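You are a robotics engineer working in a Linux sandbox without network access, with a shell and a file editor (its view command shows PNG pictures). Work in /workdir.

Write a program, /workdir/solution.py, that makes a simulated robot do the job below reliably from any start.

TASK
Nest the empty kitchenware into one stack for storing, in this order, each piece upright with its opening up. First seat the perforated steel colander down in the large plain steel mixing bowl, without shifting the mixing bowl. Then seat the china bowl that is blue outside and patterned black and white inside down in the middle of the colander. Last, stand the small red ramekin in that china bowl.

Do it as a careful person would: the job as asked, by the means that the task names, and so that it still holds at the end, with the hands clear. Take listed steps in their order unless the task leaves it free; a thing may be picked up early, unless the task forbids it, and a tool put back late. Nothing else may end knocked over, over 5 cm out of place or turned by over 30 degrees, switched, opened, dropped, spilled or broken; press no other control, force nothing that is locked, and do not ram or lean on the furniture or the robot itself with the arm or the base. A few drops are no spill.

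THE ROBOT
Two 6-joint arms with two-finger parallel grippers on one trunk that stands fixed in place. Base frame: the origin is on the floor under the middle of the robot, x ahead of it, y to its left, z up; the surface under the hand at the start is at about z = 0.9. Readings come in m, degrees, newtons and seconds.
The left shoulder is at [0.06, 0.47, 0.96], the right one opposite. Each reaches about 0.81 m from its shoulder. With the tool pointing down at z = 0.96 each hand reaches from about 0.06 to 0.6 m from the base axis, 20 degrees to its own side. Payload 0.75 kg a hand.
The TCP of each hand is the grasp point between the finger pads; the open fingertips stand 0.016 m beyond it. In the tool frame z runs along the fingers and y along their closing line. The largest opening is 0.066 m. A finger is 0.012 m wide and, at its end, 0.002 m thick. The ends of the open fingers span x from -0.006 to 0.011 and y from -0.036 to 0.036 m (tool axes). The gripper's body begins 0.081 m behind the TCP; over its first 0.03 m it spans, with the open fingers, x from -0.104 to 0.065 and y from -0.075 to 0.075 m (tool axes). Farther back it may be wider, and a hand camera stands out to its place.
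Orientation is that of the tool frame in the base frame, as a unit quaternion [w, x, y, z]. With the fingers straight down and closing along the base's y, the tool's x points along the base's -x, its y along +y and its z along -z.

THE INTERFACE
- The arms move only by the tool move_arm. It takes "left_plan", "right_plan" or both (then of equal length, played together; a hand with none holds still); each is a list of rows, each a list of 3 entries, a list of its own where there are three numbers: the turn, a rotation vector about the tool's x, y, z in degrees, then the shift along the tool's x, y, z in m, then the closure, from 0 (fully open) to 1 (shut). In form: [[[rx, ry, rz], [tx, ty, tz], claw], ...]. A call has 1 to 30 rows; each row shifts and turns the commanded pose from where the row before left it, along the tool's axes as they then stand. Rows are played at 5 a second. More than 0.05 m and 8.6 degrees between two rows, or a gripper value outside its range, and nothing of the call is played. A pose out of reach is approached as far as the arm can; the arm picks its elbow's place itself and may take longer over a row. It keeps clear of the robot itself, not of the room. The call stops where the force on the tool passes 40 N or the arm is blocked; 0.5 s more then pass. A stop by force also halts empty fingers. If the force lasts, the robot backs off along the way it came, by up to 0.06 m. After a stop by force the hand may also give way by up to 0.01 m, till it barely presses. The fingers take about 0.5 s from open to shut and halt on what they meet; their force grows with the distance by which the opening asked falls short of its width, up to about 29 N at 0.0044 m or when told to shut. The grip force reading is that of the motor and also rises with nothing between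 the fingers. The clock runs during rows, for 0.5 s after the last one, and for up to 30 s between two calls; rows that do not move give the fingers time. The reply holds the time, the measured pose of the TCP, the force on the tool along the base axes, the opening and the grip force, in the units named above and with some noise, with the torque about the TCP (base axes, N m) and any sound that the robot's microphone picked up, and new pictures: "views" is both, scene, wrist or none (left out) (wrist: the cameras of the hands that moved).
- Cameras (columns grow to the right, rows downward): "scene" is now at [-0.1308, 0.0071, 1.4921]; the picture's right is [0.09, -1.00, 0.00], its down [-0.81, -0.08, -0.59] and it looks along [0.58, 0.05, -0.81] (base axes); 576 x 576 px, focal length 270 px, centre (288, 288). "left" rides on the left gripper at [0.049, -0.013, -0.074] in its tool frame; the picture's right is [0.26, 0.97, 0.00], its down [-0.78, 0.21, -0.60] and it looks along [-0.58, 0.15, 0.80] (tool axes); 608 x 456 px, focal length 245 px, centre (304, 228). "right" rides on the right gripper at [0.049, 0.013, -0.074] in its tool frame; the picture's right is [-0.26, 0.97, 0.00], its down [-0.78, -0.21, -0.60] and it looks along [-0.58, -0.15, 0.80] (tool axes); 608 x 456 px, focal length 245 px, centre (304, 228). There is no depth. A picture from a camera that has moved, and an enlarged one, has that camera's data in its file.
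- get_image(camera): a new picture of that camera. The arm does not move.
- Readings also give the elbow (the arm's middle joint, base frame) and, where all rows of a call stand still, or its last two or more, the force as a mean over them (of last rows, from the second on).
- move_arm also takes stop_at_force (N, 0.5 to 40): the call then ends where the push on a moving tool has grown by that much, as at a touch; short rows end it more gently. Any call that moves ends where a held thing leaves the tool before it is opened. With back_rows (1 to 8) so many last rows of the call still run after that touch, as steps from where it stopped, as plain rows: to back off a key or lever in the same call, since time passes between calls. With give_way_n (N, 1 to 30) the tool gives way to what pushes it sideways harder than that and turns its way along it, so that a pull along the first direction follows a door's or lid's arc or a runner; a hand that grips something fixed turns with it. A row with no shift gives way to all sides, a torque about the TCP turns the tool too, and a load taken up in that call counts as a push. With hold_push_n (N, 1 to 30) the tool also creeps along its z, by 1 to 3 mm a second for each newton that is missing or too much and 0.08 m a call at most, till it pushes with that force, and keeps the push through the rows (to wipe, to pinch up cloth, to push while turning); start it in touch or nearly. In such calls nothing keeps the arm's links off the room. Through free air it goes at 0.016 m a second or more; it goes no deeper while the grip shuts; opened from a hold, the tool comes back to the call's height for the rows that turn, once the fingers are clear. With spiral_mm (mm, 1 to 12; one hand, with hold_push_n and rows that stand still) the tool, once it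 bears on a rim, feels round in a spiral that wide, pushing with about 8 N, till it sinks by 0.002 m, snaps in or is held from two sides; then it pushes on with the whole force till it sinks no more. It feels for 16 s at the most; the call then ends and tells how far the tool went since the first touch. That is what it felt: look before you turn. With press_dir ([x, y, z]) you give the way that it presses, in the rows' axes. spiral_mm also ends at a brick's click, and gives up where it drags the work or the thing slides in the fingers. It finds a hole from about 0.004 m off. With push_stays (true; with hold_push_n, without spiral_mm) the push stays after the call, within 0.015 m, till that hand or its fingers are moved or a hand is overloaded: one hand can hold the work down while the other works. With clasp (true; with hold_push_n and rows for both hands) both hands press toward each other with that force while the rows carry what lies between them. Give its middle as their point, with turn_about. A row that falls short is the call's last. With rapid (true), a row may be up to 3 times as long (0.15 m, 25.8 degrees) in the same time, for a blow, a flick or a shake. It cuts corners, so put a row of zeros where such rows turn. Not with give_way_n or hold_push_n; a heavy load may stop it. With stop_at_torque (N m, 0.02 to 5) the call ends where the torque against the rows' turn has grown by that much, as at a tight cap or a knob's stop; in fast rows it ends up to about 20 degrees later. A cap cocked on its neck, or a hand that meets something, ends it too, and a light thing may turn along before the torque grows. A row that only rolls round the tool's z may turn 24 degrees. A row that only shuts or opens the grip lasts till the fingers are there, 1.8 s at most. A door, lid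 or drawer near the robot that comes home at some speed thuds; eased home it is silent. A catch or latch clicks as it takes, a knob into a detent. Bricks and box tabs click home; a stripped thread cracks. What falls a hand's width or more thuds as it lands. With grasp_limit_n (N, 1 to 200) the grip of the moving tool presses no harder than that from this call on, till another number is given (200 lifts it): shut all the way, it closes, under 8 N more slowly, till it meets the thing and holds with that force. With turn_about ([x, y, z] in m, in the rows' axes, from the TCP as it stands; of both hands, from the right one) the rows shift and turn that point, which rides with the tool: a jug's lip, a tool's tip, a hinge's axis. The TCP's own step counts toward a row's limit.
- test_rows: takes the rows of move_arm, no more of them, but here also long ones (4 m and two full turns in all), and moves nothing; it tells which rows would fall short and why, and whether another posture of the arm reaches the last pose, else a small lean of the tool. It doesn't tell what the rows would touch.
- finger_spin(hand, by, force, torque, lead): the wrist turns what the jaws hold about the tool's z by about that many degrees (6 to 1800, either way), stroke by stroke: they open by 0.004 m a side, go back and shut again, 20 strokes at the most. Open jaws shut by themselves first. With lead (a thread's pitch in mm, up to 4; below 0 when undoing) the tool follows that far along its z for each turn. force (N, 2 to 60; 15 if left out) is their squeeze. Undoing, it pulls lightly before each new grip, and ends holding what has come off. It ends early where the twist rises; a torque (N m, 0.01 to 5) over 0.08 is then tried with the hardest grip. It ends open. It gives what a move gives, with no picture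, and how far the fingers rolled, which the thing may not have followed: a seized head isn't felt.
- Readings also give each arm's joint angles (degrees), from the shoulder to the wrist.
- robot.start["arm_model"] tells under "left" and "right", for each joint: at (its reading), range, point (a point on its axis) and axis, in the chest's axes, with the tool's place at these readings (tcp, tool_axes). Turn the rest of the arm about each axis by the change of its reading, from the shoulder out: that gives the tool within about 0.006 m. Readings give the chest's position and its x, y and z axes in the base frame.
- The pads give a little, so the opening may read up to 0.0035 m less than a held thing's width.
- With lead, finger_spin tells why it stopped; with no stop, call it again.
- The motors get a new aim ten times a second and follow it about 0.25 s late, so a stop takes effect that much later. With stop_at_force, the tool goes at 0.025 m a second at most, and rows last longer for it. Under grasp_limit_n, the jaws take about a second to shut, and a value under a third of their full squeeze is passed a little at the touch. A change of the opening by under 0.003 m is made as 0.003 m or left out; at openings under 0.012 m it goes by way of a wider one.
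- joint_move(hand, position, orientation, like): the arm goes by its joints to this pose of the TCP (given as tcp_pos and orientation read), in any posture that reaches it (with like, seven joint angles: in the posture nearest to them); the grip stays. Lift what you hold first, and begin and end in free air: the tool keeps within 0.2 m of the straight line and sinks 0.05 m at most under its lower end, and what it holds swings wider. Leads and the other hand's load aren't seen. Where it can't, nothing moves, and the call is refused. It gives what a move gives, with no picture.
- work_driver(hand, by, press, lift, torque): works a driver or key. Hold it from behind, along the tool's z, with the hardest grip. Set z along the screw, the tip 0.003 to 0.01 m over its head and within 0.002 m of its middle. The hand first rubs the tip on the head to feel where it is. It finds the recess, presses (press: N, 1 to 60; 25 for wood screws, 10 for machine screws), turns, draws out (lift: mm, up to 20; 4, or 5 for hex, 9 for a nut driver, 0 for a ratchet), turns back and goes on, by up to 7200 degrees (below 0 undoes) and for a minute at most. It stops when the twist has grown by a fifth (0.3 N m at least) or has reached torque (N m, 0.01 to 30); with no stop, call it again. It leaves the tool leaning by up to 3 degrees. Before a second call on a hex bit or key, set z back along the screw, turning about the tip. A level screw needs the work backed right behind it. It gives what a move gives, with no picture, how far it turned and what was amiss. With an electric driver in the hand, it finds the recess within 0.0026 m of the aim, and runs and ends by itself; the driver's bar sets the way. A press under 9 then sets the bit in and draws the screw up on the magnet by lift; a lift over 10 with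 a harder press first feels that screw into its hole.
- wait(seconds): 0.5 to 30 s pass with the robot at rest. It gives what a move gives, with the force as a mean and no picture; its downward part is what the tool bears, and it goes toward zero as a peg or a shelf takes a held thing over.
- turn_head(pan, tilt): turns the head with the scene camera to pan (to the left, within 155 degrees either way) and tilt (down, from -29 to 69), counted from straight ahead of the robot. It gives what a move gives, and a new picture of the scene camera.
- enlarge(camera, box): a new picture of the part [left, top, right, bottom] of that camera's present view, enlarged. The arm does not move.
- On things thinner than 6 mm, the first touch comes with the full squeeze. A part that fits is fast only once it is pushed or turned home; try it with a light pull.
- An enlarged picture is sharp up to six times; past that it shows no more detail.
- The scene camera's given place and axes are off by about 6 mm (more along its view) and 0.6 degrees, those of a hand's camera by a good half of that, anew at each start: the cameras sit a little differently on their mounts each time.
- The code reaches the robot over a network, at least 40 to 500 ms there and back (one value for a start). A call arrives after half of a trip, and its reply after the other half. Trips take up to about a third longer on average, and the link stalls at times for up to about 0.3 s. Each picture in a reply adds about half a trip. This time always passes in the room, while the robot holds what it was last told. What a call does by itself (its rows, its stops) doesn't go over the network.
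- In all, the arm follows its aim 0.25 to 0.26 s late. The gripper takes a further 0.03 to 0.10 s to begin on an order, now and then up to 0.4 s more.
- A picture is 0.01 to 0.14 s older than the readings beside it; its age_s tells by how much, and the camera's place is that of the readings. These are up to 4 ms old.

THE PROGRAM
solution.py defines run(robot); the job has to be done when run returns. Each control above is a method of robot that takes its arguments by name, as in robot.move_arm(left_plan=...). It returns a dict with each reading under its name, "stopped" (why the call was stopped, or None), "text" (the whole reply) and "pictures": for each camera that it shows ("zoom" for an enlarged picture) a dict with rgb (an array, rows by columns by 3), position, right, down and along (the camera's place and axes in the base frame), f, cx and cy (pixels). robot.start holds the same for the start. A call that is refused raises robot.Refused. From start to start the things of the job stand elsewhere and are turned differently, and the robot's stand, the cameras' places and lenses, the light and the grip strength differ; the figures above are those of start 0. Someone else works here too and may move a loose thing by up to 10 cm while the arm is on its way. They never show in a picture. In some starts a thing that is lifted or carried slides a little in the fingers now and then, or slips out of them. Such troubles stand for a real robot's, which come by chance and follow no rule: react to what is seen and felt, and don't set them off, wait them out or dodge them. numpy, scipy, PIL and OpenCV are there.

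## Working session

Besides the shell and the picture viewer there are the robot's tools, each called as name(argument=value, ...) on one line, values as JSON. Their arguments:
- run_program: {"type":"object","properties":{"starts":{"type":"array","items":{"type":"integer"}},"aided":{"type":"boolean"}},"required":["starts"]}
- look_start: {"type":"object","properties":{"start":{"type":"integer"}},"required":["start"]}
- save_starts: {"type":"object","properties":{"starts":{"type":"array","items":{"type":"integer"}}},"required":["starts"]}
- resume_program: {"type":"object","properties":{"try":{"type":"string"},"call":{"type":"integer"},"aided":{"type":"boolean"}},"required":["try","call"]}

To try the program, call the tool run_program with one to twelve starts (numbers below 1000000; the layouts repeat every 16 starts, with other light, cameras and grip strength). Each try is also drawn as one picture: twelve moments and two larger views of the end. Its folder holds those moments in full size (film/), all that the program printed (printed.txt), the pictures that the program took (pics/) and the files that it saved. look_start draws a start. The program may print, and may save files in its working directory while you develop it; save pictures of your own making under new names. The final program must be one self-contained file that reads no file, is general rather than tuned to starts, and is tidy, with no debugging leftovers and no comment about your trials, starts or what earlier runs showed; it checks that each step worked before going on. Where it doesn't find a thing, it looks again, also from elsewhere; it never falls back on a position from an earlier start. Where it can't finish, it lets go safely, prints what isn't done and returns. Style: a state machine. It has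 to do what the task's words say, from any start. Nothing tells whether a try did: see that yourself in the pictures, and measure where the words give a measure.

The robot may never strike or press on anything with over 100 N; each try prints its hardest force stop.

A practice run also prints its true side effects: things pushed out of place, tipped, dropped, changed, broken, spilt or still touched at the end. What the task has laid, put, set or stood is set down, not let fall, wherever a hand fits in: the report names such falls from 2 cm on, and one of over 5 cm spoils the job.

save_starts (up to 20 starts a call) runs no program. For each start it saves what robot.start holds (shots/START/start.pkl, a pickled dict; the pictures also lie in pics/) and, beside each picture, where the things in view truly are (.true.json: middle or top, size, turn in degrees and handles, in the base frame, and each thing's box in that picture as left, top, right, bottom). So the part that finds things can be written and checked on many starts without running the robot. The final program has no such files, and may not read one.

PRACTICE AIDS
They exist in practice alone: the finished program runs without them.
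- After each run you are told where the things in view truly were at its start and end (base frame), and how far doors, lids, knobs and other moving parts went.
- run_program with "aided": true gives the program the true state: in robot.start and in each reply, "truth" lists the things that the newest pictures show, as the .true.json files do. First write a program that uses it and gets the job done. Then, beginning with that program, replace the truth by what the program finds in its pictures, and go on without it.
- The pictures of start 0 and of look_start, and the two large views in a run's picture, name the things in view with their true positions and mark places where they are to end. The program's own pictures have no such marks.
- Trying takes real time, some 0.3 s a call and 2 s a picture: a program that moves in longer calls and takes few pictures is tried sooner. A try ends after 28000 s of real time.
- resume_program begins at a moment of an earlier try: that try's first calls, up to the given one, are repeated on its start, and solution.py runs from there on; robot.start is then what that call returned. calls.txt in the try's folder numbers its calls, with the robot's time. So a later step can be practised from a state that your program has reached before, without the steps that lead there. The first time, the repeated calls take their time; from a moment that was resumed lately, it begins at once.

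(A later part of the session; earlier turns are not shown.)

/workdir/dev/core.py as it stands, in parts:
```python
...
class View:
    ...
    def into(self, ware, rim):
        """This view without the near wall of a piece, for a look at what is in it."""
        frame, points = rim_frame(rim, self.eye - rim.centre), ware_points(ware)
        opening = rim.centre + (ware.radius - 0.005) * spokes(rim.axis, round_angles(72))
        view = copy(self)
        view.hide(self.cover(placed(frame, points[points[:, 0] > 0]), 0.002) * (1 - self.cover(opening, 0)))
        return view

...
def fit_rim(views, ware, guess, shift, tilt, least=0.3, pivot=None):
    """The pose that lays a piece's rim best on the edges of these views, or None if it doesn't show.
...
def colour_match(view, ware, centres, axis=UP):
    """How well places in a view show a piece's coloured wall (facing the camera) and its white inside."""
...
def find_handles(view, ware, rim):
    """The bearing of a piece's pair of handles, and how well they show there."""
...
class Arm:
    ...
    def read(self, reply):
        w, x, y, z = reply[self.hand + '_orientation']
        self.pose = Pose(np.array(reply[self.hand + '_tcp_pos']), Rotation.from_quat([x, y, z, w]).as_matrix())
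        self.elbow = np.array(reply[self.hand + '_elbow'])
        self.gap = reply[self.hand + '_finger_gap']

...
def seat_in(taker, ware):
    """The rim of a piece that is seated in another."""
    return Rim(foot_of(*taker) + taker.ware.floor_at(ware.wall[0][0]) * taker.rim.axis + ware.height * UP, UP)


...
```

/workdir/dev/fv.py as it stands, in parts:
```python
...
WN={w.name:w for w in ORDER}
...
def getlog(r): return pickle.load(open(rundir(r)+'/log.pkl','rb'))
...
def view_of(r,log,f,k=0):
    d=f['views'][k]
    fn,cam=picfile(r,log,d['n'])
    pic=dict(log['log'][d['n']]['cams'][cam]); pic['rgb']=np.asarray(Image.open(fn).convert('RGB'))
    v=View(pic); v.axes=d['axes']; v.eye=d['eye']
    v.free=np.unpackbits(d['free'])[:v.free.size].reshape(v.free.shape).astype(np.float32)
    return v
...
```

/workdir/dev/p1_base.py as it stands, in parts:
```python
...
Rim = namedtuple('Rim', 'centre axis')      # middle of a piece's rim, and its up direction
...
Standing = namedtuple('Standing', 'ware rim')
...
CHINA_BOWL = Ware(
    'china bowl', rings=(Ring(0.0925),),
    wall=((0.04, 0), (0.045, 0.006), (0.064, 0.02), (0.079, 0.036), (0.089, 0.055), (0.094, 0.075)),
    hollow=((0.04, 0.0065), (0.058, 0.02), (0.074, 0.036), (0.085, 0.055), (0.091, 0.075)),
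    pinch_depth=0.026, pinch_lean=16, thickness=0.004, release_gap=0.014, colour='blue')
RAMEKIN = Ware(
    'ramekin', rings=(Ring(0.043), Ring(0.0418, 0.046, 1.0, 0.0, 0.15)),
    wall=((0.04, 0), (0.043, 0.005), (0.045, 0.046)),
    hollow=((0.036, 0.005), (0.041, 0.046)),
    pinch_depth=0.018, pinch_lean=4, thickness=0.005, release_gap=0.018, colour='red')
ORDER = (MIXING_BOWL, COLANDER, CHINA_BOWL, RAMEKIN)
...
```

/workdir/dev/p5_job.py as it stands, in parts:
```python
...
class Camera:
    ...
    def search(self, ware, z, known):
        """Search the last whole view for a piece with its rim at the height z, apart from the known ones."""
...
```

View /workdir/runs/009_start17/film.png

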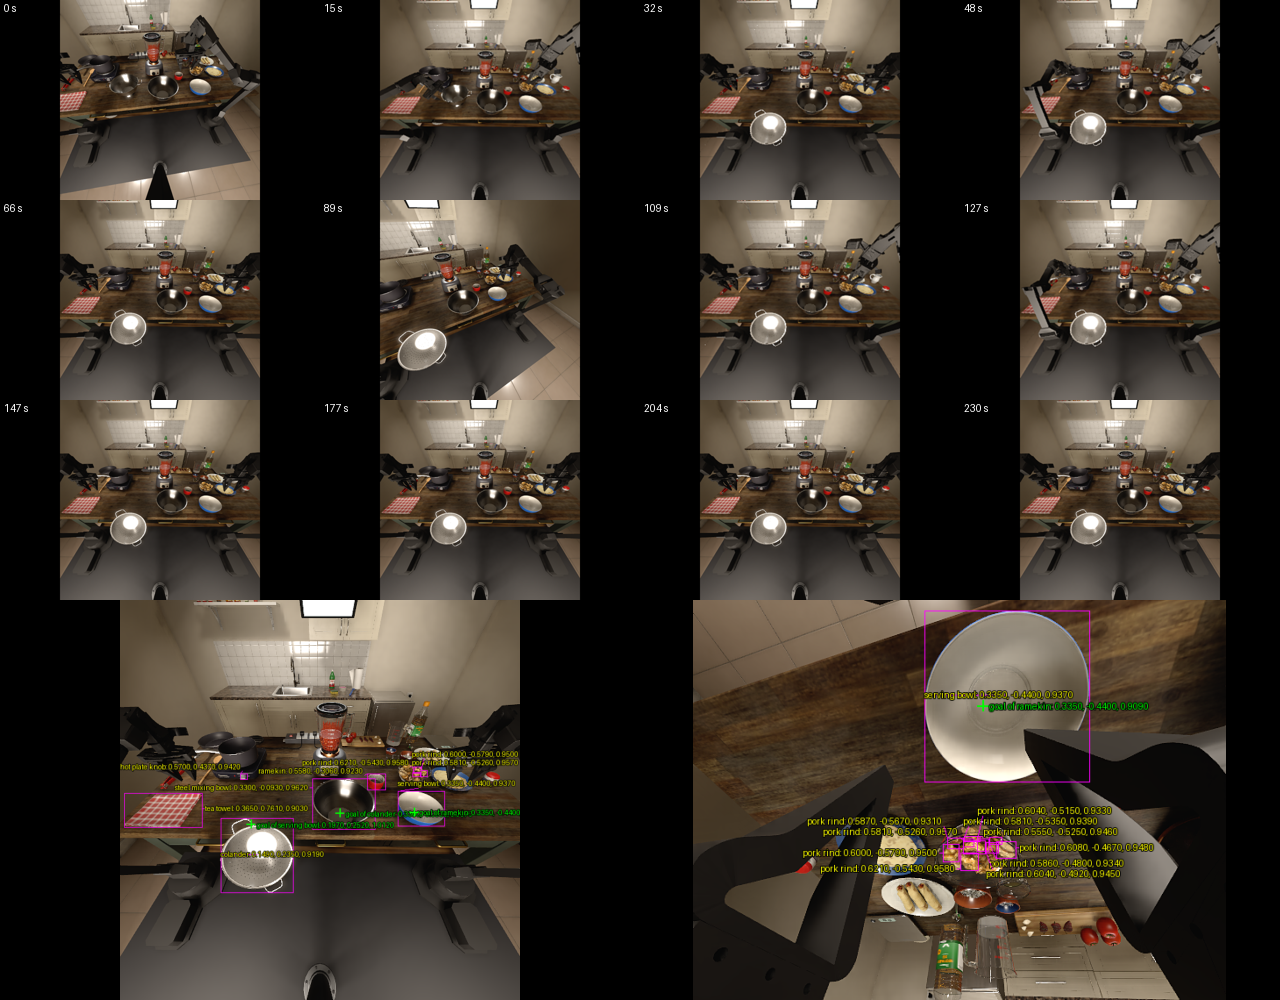

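```bash
cd /workdir/dev; cat > slips.py <<'E'
import sys,glob,re
for a in sys.argv[1:]:
  for d in sorted(glob.glob(f'/workdir/runs/{int(a):03d}_start*'),key=lambda s:int(s.split('start')[1])):
    T=open(d+'/dev.txt').read().split('\n')
    for i,l in enumerate(T):
        if l[:1] not in ' =' and ('left the tool' in l or 'not in the fingers' in l):
            b=[x for x in T[:i] if ' fit ' in x and x.split()[2]==l[:3]][-1]; p=[x for x in T[:i] if 'plan_pinch '+('left' if l[:3]=='col' else 'right') in x][-1]
            mv=[x for x in T[:i] if re.match(r'   #\d+ [lr] t=',x)]; st=[x for x in T[:i] if x.startswith('==')][-1]
            n=[x for x in T[i:] if ' fit ' in x and x.split()[2]==l[:3]]
            print(d.split('/')[-1],st[3:],'|',b.split('true=')[1],'->',n[0].split('true=')[1] if n else '','| pinch',p.split()[2],'|',re.search(r'p=\[.*?\]',mv[-1]).group(0), re.search(r'row \d+',l).group(0) if 'row' in l else '')
E
python3 slips.py 7 8 9 | grep -v "start17 grasp"; grep -h "hear" ../runs/009_start17/dev.txt | cut -c180-400 | head -3; awk '/== grasp china/{f=1} /== locate ramekin/{exit} f' ../runs/009_start34/dev.txt | cut -c1-170 | head -30; python3 fv.py 3 0.9 9_17:22,28,46
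```

```text
007_start6 lift ramekin t=113.9 | [ 668. -308.  923.] tilt 0 -> [ 616. -241.  923.] tilt 0 | pinch 145 | p=[ 631.5 -290.9 1092.3] row 16
007_start8 grasp ramekin t=133.0 | [ 644. -270.  923.] tilt 0 -> [ 731. -311.  923.] tilt 0 | pinch 174 | p=[ 600.  -272.6  931.4] 
008_start22 lift colander t=29.4 | [410. 180. 962.] tilt 0 -> [271. 291. 962.] tilt 0 | pinch 140 | p=[ 318.6  259.2 1166.6] row 13
008_start22 lift ramekin t=201.5 | [ 668. -308.  923.] tilt 0 -> [ 527. -270.  923.] tilt 0 | pinch 155 | p=[ 551.9 -318.  1099.1] row 16
008_start22 lift ramekin t=245.1 | [ 527. -270.  923.] tilt 0 -> [ 502. -291.  923.] tilt 0 | pinch -132 | p=[ 500.3 -319.4 1019.8] row 8
008_start22 carry ramekin t=462.5 | [ 503. -300. 1095.] tilt 3 ->  | pinch -148 | p=[ 445.8 -265.5 1139.5] row 5
009_start17 lift colander t=21.0 | [410. 230. 962.] tilt 0 -> [149. 237. 919.] tilt 53 | pinch 144 | p=[ 316.1  305.7 1165.5] row 13
009_start21 lift ramekin t=114.8 | [ 603. -296.  923.] tilt 0 -> [ 523. -306.  923.] tilt 0 | pinch -162 | p=[ 537.7 -321.  1051.5] row 11
009_start29 lift china bowl t=69.1 | [ 379. -328.  937.] tilt 0 -> [ 257. -372.  937.] tilt 0 | pinch -156 | p=[ 299.8 -371.6 1122.6] row 13
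009_start29 lift ramekin t=156.8 | [ 568. -256.  923.] tilt 0 -> [ 552. -265.  923.] tilt 0 | pinch -157 | p=[ 532.5 -275.9 1023.5] row 8
009_start34 put_back china bowl t=88.3 | [449.  50. 971.] tilt 1 -> [449.  50. 971.] tilt 1 | pinch -148 | p=[ 374.3   14.8 1133.9] row 1
009_start54 grasp china bowl t=71.3 | [ 368. -430.  937.] tilt 0 -> [ 393. -381.  937.] tilt 0 | pinch -172 | p=[ 275.1 -450.2  955.1] 
== grasp china bowl t=77.1
   #49 r t=79.1 p=[ 290.3 -318.8  965.7] lag=[ 1.2 -1.3  2.8] F=8 gap=7.0 over=-292 
== lift china bowl t=79.1
   #50 r t=83.2 p=[ 290.6 -321.  1144.7] lag=[ 0.1 -2.4 -8.2] F=15 gap=7.0 over=-152 
   #51 fit chi r s=0.73 move=[-3.4 -0.2 -1.5] axis=[2.3 0.3] err=[-4.6 -3.2  2. ] true=[ 366. -270. 1112.] tilt 2
== carry china bowl t=83.2
      plan_seating side -30 tip 11 foot [ 0.   0.  10.4] now [ -95.5 -323.1  128.8] grip [r 86 d 24 [16. 25.]] read [r 86 d 22 [16. 25.]]
   #52 r t=88.3 p=[ 373.1   13.  1133.4] lag=[ -0.2  -0.3 -13.7] F=21 gap=5.3 over=-16 
   #53 fit chi r s=0.67 move=[-2.   0.2  2.5] axis=[-8.  -2.4] err=[21.3  3.7 94. ] true=[ 437.   42. 1026.] tilt 32
== lower china bowl t=88.3
   #54 fit chi sl s=0.30 FAIL move=[19.6  2.9 11.8] axis=[-4.1 -4.5] err=[ 26.6  -0.1 158.5] true=[449.  50. 971.] tilt 1
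   #54 fit chi sl s=0.35 FAIL move=[ 33.1 -34.1  -4.6] axis=[-2.8 -0.1] err=[ 39.2 -39.8 141.9] true=[449.  50. 971.] tilt 1
china bowl: it does not show over the stack
== recover china bowl t=88.3
== put_back china bowl t=88.3
   #56 r t=91.3 p=[ 374.3   14.8 1133.9] lag=[  0.1   3.5 -12.9] F=18 gap=0.0 over=-16 stopped in row 1 (right hand): the held thing left the tool; the commanded pose is 
china bowl: a move was stopped: stopped in row 1 (right hand): the held thing left the tool; the commanded pose is now the measured one
== recover china bowl t=91.3
   #57 r t=93.8 p=[ 374.8   14.5 1133.6] lag=[ 0.5 -0.3 -0.3] F=8 gap=14.1 over=-18 
   #58 r t=96.2 p=[ 370.2   -4.4 1155.3] lag=[  2.5   4.  -16.5] F=7 gap=14.1 over=-12 
   #59 r t=97.6 p=[ 369.2   -5.9 1173.8] lag=[  1.5   3.6 -11. ] F=30 gap=14.1 over=-18 
   #60 r t=101.2 p=[ 303.6 -473.9 1159.8] lag=[ 3.7 -4.  -0.1] F=16 gap=14.1 over=-123 
   #61 l t=104.0 p=[ 297.5  469.3 1166.3] lag=[-2.4 -0.8  6.4] F=6 gap=33.8 over=-123 
== locate china bowl t=104.0
   #63 fit chi s s=0.89 move=[-55.9  48.6  37.8] axis=[-0.7  0.4] err=[ 275.6 -591.7    4.3] true=[449.  50. 971.] tilt 1
   #64 fit chi s s=0.91 move=[-29.7  31.8  21.9] axis=[-0.3  0.3] err=[ 101.5 -613.4  -11.6] true=[449.  50. 971.] tilt 1
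      colour_match 0.00
   #65 fit chi s s=0.48 FAIL move=[22.1 19.  -2.6] axis=[-2.8 -2.5] err=[355.  550.6 -36. ] true=[449.  50. 971.] tilt 1
   #66 fit chi s s=0.36 FAIL move=[-38.2   2.    6.7] axis=[-2.6  3.8] err=[364.5   9.5 -26.6] true=[449.  50. 971.] tilt 1
   #68 fit chi s s=0.89 move=[-67.9  52.1  42. ] axis=[-1.   0.6] err=[ 278.8 -598.3    8.5] true=[449.  50. 971.] tilt 1
```

View /workdir/pics/a.png

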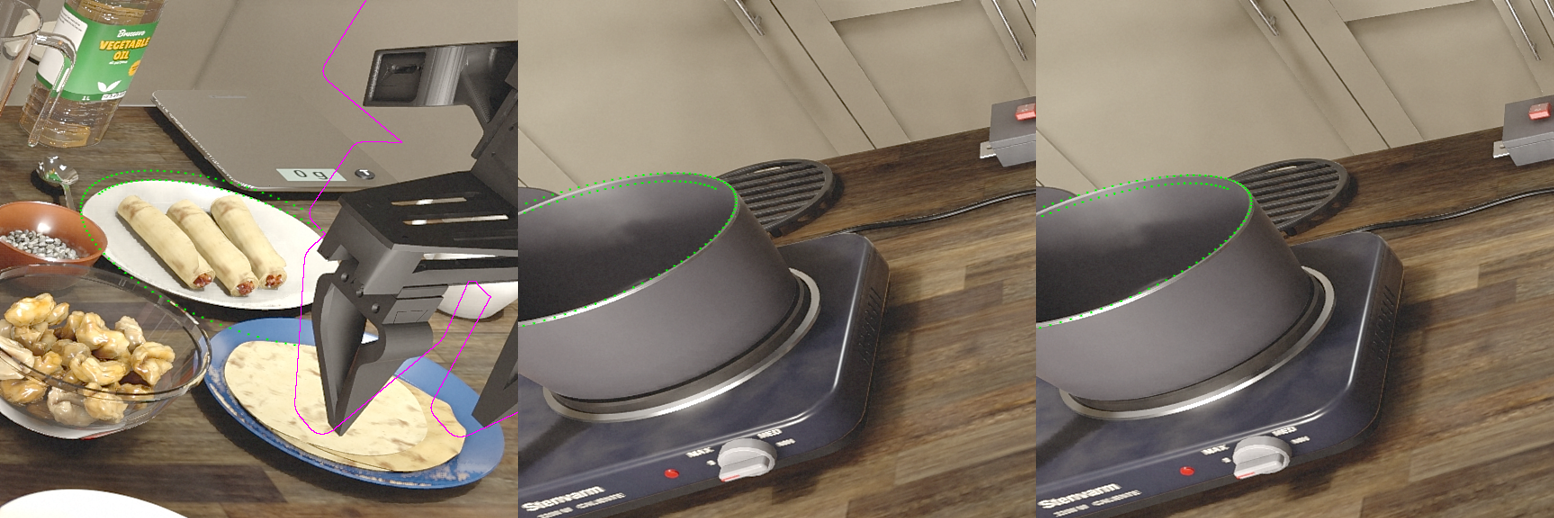

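```bash
cd /workdir/dev; cat > t21.py <<'E'
from fv import *
from collections import defaultdict
np.set_printoptions(precision=2,suppress=True,linewidth=220)
S=defaultdict(list)
for d in sorted(glob.glob('/workdir/runs/00[789]_start*')):
    r=f"{int(d.split('/')[-1][:3])}_{d.split('start')[1]}"; log=getlog(r)
    for f in log['fits']:
        if not f['truth'] or (r[0]=='7' and f['ware']=='ramekin'): continue
        w=WN[f['ware']]; rim=Rim(*f['rim']); good=np.linalg.norm(rim.centre-w.height/2*rim.axis-f['truth']['centre'])<.045
        S[(f['state'],w.name[:3],f['views'][0]['cam'][0]=='s','true' if good else 'FALSE')].append(f['support'])
for k in sorted(S):
    v=np.sort(S[k]); print(k,len(v),v[:4] if k[3]=='true' else v[::-1][:6],round(np.median(v),2))
E
python3 t21.py
cat > t22.py <<'E'
from fv import *
from multiprocessing import Pool
np.set_printoptions(precision=1,suppress=True,linewidth=220)
def one(d):
    r=f"{int(d.split('/')[-1][:3])}_{d.split('start')[1]}"; log=getlog(r); out=[]; F=log['fits']; done=set()
    for i,f in enumerate(F):
        if f['state']=='sight_stack' and f['views'][0]['cam']=='scene' and f['ok']:
            nxt=[g for g in F[i:] if g['state']=='close_in']
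            if not nxt or nxt[0]['ware'] in done: continue
            w=WN[nxt[0]['ware']]; done.add(w.name); lm=Standing(WN[f['ware']],Rim(*f['rim'])); st=lm
            if w is RAMEKIN: st=Standing(CHINA_BOWL,seat_in(lm,CHINA_BOWL))
            seat=seat_in(st,w)
            cases=[('absent',view_of(r,log,f))]+[('there',view_of(r,log,g)) for g in F if g['state']=='inspect' and g['ware']==w.name][:1]
            for name,v in cases:
                v=v.into(*lm); res=[]
                for sh,ti,le in((.008,4,.15),(.025,14,.3)):
                    box={}; core.judged=lambda ware,rim,score:(box.update(s=score),rim)[1]
                    rim=core.fit_rim([v],w,seat,sh,ti,least=le)
                    gate=np.linalg.norm(rim.centre-seat.centre)<.06 and rim.centre[2]>seat.centre[2]-.015
                    x=colour_match(v,w,rim.centre[None],rim.axis)[0] if w.colour else find_handles(v,w,rim)[1]
                    res.append((box['s'],gate,x))
                out.append((w.name,name,res))
    return out
if __name__=='__main__':
    R=sum(Pool(4).map(one,sorted(glob.glob('/workdir/runs/00[89]_start*'))),[])
    for w in ORDER[1:]:
        for name in('absent','there'):
            for k in (0,1):
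                print(w.name,name,k,' '.join(f"{x[2][k][0]:.2f}{'' if x[2][k][1] else 'x'}/{x[2][k][2]:.1f}" for x in R if x[0]==w.name and x[1]==name))
E
nproc; python3 t22.py
```

```text
('carry', 'chi', False, 'FALSE') 1 [0.67] 0.67
('carry', 'chi', False, 'true') 31 [0.37 0.41 0.46 0.56] 0.75
('carry', 'col', False, 'true') 31 [0.37 0.41 0.43 0.45] 0.56
('carry', 'ram', False, 'true') 24 [0.45 0.54 0.74 0.76] 0.92
('close_in', 'chi', False, 'FALSE') 2 [0.46 0.33] 0.39
('close_in', 'chi', False, 'true') 32 [0.65 0.79 0.81 0.87] 0.98
('close_in', 'col', False, 'FALSE') 17 [0.42 0.42 0.34 0.33 0.32 0.31] 0.26
('close_in', 'col', False, 'true') 34 [0.16 0.54 0.57 0.61] 0.72
('close_in', 'ram', False, 'true') 24 [0.76 0.84 0.85 0.91] 0.97
('inspect', 'chi', True, 'true') 30 [0.8  0.83 0.86 0.89] 0.96
('inspect', 'col', True, 'true') 90 [0.62 0.62 0.65 0.67] 0.76
('inspect', 'mix', True, 'true') 31 [0.15 0.49 0.49 0.52] 0.57
('inspect', 'ram', True, 'true') 18 [0.66 0.82 0.85 0.87] 0.89
('lift', 'chi', False, 'true') 31 [0.41 0.52 0.54 0.61] 0.75
('lift', 'col', False, 'true') 31 [0.4  0.43 0.49 0.49] 0.67
('lift', 'ram', False, 'true') 19 [0.7  0.84 0.86 0.88] 0.9
('locate', 'chi', True, 'FALSE') 12 [0.94 0.91 0.89 0.89 0.88 0.79] 0.79
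('locate', 'chi', True, 'true') 35 [0.89 0.93 0.93 0.94] 0.99
('locate', 'col', True, 'FALSE') 42 [0.61 0.59 0.56 0.52 0.49 0.49] 0.45
('locate', 'col', True, 'true') 35 [0.59 0.6  0.6  0.62] 0.68
('locate', 'ram', True, 'FALSE') 2 [0.49 0.34] 0.42
('locate', 'ram', True, 'true') 24 [0.85 0.88 0.9  0.91] 0.94
('lower', 'chi', True, 'FALSE') 2 [0.35 0.3 ] 0.32
('lower', 'chi', True, 'true') 144 [0.49 0.61 0.62 0.64] 0.86
('lower', 'col', True, 'true') 475 [0.58 0.58 0.6  0.62] 0.74
('lower', 'mix', True, 'true') 153 [0.46 0.48 0.48 0.48] 0.58
('lower', 'ram', True, 'true') 125 [0.36 0.36 0.39 0.4 ] 0.8
('recover', 'ram', False, 'true') 5 [0.8  0.92 0.93 0.93] 0.93
('sight_stack', 'col', False, 'FALSE') 1 [0.62] 0.62
('sight_stack', 'col', False, 'true') 151 [0.57 0.58 0.59 0.6 ] 0.81
('sight_stack', 'col', True, 'true') 76 [0.69 0.7  0.7  0.71] 0.76
('sight_stack', 'mix', False, 'FALSE') 24 [0.84 0.83 0.83 0.83 0.82 0.82] 0.78
('sight_stack', 'mix', False, 'true') 78 [0.61 0.64 0.65 0.66] 0.73
('sight_stack', 'mix', True, 'true') 51 [0.45 0.62 0.62 0.62] 0.7
('survey', 'mix', True, 'FALSE') 3 [0.78 0.4  0.37] 0.4
('survey', 'mix', True, 'true') 65 [0.61 0.63 0.64 0.64] 0.72
2
colander absent 0 0.56/0.2 0.60/0.2 0.58/0.3 0.55/0.2 0.66/0.2 0.49/0.2 0.59/0.2 0.57/0.2 0.55/0.2 0.54/0.2 0.57/0.2 0.49/0.2 0.51/0.2 0.71/0.2 0.51/0.2 0.49/0.2 0.53/0.2 0.51/0.1 0.51/0.1 0.55/0.2
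colander absent 1 0.57/0.2 0.61/0.2 0.58/0.2 0.65/0.2 0.67/0.2 0.52/0.2 0.62/0.2 0.58/0.2 0.70/0.1 0.63/0.1 0.57/0.2 0.58/0.2 0.57/0.3 0.59/0.2 0.53/0.2 0.59/0.3 0.62/0.1 0.64/0.2 0.60/0.2 0.70/0.2
colander there 0 0.78/0.8 0.75/0.9 0.81/0.9 0.77/0.9 0.76/0.8 0.72/0.8 0.73/0.9 0.80/0.8 0.78/0.9 0.77/0.9 0.78/0.8 0.78/0.8 0.80/0.9 0.76/0.8 0.80/0.9 0.77/0.9 0.75/0.8 0.74/0.8 0.79/0.8
colander there 1 0.78/0.8 0.75/0.9 0.81/0.9 0.77/0.9 0.76/0.8 0.72/0.8 0.72/0.9 0.80/0.9 0.78/0.9 0.77/0.9 0.78/0.8 0.78/0.8 0.80/0.9 0.76/0.8 0.80/0.9 0.77/0.9 0.75/0.8 0.74/0.8 0.80/0.8
china bowl absent 0 0.42/0.0 0.36/0.0 0.43/0.0 0.37/0.0 0.41/0.0 0.36/0.0 0.44/0.0 0.41/0.0 0.40/0.0 0.41/0.0 0.42/0.0 0.37/0.0 0.39/0.0 0.40/0.0 0.32/0.0 0.40/0.0 0.41/0.0 0.46/0.0 0.44/0.0
china bowl absent 1 0.54x/0.0 0.49/0.0 0.62x/0.0 0.50x/0.0 0.49/0.0 0.44/0.0 0.48x/0.0 0.55x/0.0 0.48x/0.0 0.55x/0.0 0.56x/0.0 0.50x/0.0 0.48x/0.0 0.56x/0.0 0.48/0.0 0.46/0.0 0.51x/0.0 0.51/0.0 0.48/0.0
china bowl there 0 0.99/0.0 1.00/0.0 1.00/0.0 0.99/0.0 1.00/0.0 0.99/0.0 1.00/0.0 0.99/0.0 1.00/0.0 1.00/0.0 1.00/0.0 1.00/0.0 0.99/0.0 1.00/0.0 1.00/0.0 1.00/0.0 1.00/0.0 1.00/0.0 0.99/0.0
china bowl there 1 0.99/0.0 1.00/0.0 1.00/0.0 0.99/0.0 1.00/0.0 0.99/0.0 1.00/0.0 0.99/0.0 1.00/0.0 1.00/0.0 1.00/0.0 1.00/0.0 0.99/0.0 1.00/0.0 1.00/0.0 1.00/0.0 1.00/0.0 1.00/0.0 1.00/0.0
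ramekin absent 0 0.01/0.0 0.01/0.0 0.33x/0.0 0.21x/0.0 0.29x/0.0 0.26x/0.0 0.09/0.0 0.34x/0.0 0.33x/0.0 0.33x/0.0 0.39x/0.0 0.28x/0.0 0.31x/0.0 0.38x/0.0 0.36x/0.0 0.25x/0.0 0.29x/0.0 0.37x/0.0 0.33x/0.0
ramekin absent 1 0.37x/0.0 0.30x/0.0 0.34x/0.0 0.35x/0.0 0.37x/0.0 0.37x/0.0 0.39/0.0 0.34x/0.0 0.33/0.0 0.34x/0.0 0.39x/0.0 0.36x/0.0 0.31x/0.0 0.37x/0.0 0.36x/0.0 0.32x/0.0 0.36x/0.0 0.36x/0.0 0.34x/0.0
ramekin there 0 0.97/0.0 0.99/0.0 0.90/0.6 0.99/0.3 0.97/0.2 0.98/0.3 0.94/0.0 0.90/0.1 0.95/0.3 0.97/0.3 0.93/0.2 0.92/0.7 0.95/0.7 0.95/0.5 0.99/0.5 0.92/0.3 0.99/0.1 0.92/0.7
ramekin there 1 0.97/0.0 0.99/0.0 0.90/0.5 0.99/0.2 0.97/0.2 0.98/0.3 0.94/0.0 0.90/0.2 0.94/0.3 0.97/0.3 0.93/0.3 0.93/0.8 0.94/0.8 0.94/0.4 0.99/0.5 0.91/0.3 0.99/0.1 0.91/0.6
```

```bash
cd /workdir/dev; python3 t20.py col 9; python3 rel.py col 9; python3 rel.py chi 9; grep -B1 "== release colander" ../runs/009_start{19,46,54,26,21,24}/dev.txt | grep plan_seating | cut -c9-170
```

```text
start17  
start19  t5> 0 r -3 z 66 m  0 | t5> 5 r  2 z 30 m  0 | t5> 5 r -0 z 16 m  0 | t5> 3 r -2 z  6 m  0
start21  t6> 5 r  1 z 73 m  0 | t6> 6 r -0 z 40 m  0 | t6> 4 r -2 z 24 m  0 | t6> 5 r  0 z 22 m  0
start24  t6> 3 r -2 z 73 m  0 | t6> 6 r  2 z 43 m  0 | t6> 6 r  0 z 27 m  0 | t6> 3 r -4 z 16 m -1
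start25  t5> 4 r  1 z 71 m  0 | t5> 7 r  2 z 25 m  0 | t5> 6 r  9 z  5 m -4
start26  t5> 4 r -2 z 34 m  0 | t5> 4 r -1 z 25 m  0 | t5> 5 r -0 z 17 m  0 | t5> 4 r  1 z  7 m -1
start27  t5> 4 r -3 z 73 m  0 | t5> 7 r  2 z 21 m  0 | t5> 6 r  4 z  8 m -1
start29  t5> 5 r -0 z 66 m  0 | t5> 6 r  3 z 16 m -1
start34  t5> 5 r -1 z 72 m  0 | t5> 6 r  3 z 15 m  0 | t5> 4 r  0 z  7 m  0
start38  t5> 4 r -2 z 39 m  0 | t5> 5 r  0 z 21 m  0 | t5> 4 r -1 z 14 m  0 | t5> 4 r  1 z 10 m  0
start46  t4> 1 r -7 z 72 m  0 | t5> 4 r -1 z 36 m  0 | t5> 5 r  3 z 17 m  0 | t5> 4 r  1 z  7 m  0
start54  t5> 2 r -4 z 68 m  0 | t5> 5 r  2 z 32 m  0 | t5> 5 r  1 z 21 m  0 | t5> 4 r  6 z  5 m -4
9_start19 col t 3 | h -0,  0 p 11, -2 t 2 m  7 t2 | h  8, 43 p 11, -4 t 4 m  7 t0 | h  5, 79 p 11, -4 t 3 m  7 t0
9_start21 col t 5 | h -1,  4 p  3,-20 t 3 m -2 t0 | h  6, 47 p  3,-20 t 3 m -2 t0 | h  6, 76 p  3,-20 t 3 m -2 t0
9_start24 col t 3 | h -1, -0 p  9,-14 t 2 m  1 t0 | h  7, 45 p  9,-14 t 3 m  1 t0 | h  3, 71 p  9,-14 t 3 m  1 t0
9_start25 col t 6 | h  0,  0 p  5, -3 t 3 m  4 t0 | h  6, 42 p  5, -3 t 3 m  4 t0 | h  8, 84 p  5, -3 t 3 m  4 t0
9_start26 col t 4 | h -1, -0 p  7, -4 t 2 m  2 t1 | h  6, 51 p  7, -5 t 3 m  3 t0 | h  4, 76 p  7, -5 t 3 m  3 t0
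9_start27 col t 6 | h  0,  5 p  4, -6 t 3 m  1 t0 | h  5, 51 p  4, -6 t 3 m  1 t0 | h  7, 90 p  4, -6 t 3 m  1 t0
9_start29 col t 6 | h -0,  2 p  5,-14 t 3 m  1 t0 | h  6, 46 p  5,-14 t 3 m  1 t0 | h  7, 75 p  5,-14 t 3 m  1 t0
9_start34 col t 4 | h  0, -0 p  4, -4 t 3 m  1 t0 | h  7, 47 p  4, -4 t 3 m  1 t0 | h 10, 82 p  4, -4 t 3 m  1 t0
9_start38 col t 4 | h  0, -0 p  3, -8 t 3 m -1 t0 | h  3, 29 p  3, -8 t 3 m -1 t0 | h  6, 59 p  3, -8 t 3 m -1 t0
9_start46 col t 4 | h -2, -1 p  7, -4 t 1 m  4 t2 | h  7, 37 p  9, -5 t 3 m  6 t0 | h  4, 73 p  9, -5 t 3 m  6 t0
9_start54 col t 4 | h -1, -0 p  6, -2 t 2 m  4 t1 | h  7, 30 p  6, -3 t 3 m  4 t0 | h  3, 70 p  6, -3 t 3 m  4 t0
9_start19 ser t 9 | h  1, -1 p  1, -5 t 9 m  0 t0 | h  4, 29 p  4,-12 t 1 m  1 t0 | h  7,124 p  4,-12 t 1 m  1 t0
9_start21 ser t 7 | h -1,  1 p  1, -2 t 8 m -0 t0 | h  6, 39 p  3,-11 t 2 m -0 t0 | h  5,111 p  3,-11 t 2 m -0 t0
9_start24 ser t 9 | h -0, -0 p  1,-15 t 5 m  0 t0 | h  5, 38 p  2,-17 t 3 m  0 t0 | h  9,118 p  2,-17 t 3 m  0 t0
9_start25 ser t 7 | h  0,  1 p  0, -9 t 3 m  1 t0 | h  3, 49 p  0, -9 t 3 m  1 t0 | h  1, 97 p  0, -9 t 3 m  1 t0
9_start26 ser t 5 | h -0, -0 p  2, -5 t 1 m  0 t0 | h  4, 60 p  1, -6 t 1 m  0 t0 | h  8,108 p  1, -6 t 1 m  0 t0
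9_start27 ser t11 | h  0, -1 p  2, -3 t10 m  0 t0 | h  5, 33 p  6,-13 t 3 m  0 t0 | h  5,100 p  6,-13 t 3 m  0 t0
9_start29 ser t12 | h -0,  1 p -2,-11 t 3 m  1 t0 | h  3, 47 p -2,-11 t 3 m  1 t0 | h  6, 99 p -2,-11 t 3 m  1 t0
9_start38 ser t 9 | h -1,  0 p  2, -4 t 6 m  0 t0 | h  5, 42 p  0, -6 t 3 m  0 t0 | h  9,121 p  0, -6 t 3 m  0 t0
9_start46 ser t11 | h -0, -1 p  4, -3 t13 m  0 t0 | h  7, 30 p  8,-14 t 1 m  0 t0 | h  5, 92 p  8,-14 t 1 m  0 t0
9_start54 ser t 8 | h  0, -0 p  3, -5 t12 m -1 t0 | h  6, 35 p 10,-14 t 3 m -1 t0 | h  8,129 p 10,-14 t 3 m -1 t0
009_start19/dev.txt-      plan_seating side 0 tip 5 foot [-1.   1.7  4.1] now [ 1.4 -3.4  1.9] grip [r 106 d 26 [13. -2.]] read [r 107 d 41 [16.  2.]]
009_start46/dev.txt-      plan_seating side 0 tip 5 foot [-1.4  1.5  4.6] now [-0.1 -1.6  2.2] grip [r 108 d 26 [14. -1.]] read [r 107 d 35 [19.  3.]]
009_start54/dev.txt-      plan_seating side 20 tip 5 foot [-1.5  1.3  4.8] now [-2.8  3.6  0.1] grip [r 108 d 22 [ 13. -31.]] read [r 107 d 33 [ 15. -23.]]
009_start26/dev.txt-      plan_seating side -0 tip 5 foot [0.  0.  9.1] now [-0.9  0.6 -1.7] grip [r 109 d 27 [13. -1.]] read [r 104 d 40 [14.  4.]]
009_start21/dev.txt-      plan_seating side 0 tip 6 foot [ 0.  -0.  17.7] now [-0.3 -0.1  4.8] grip [r 115 d 28 [12.  3.]] read [r 103 d 36 [15.  3.]]
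009_start24/dev.txt-      plan_seating side 0 tip 6 foot [-1.1  1.7 12.2] now [ 3.4 -5.5  4.1] grip [r 110 d 31 [12. -1.]] read [r 114 d 41 [15.  3.]]
```

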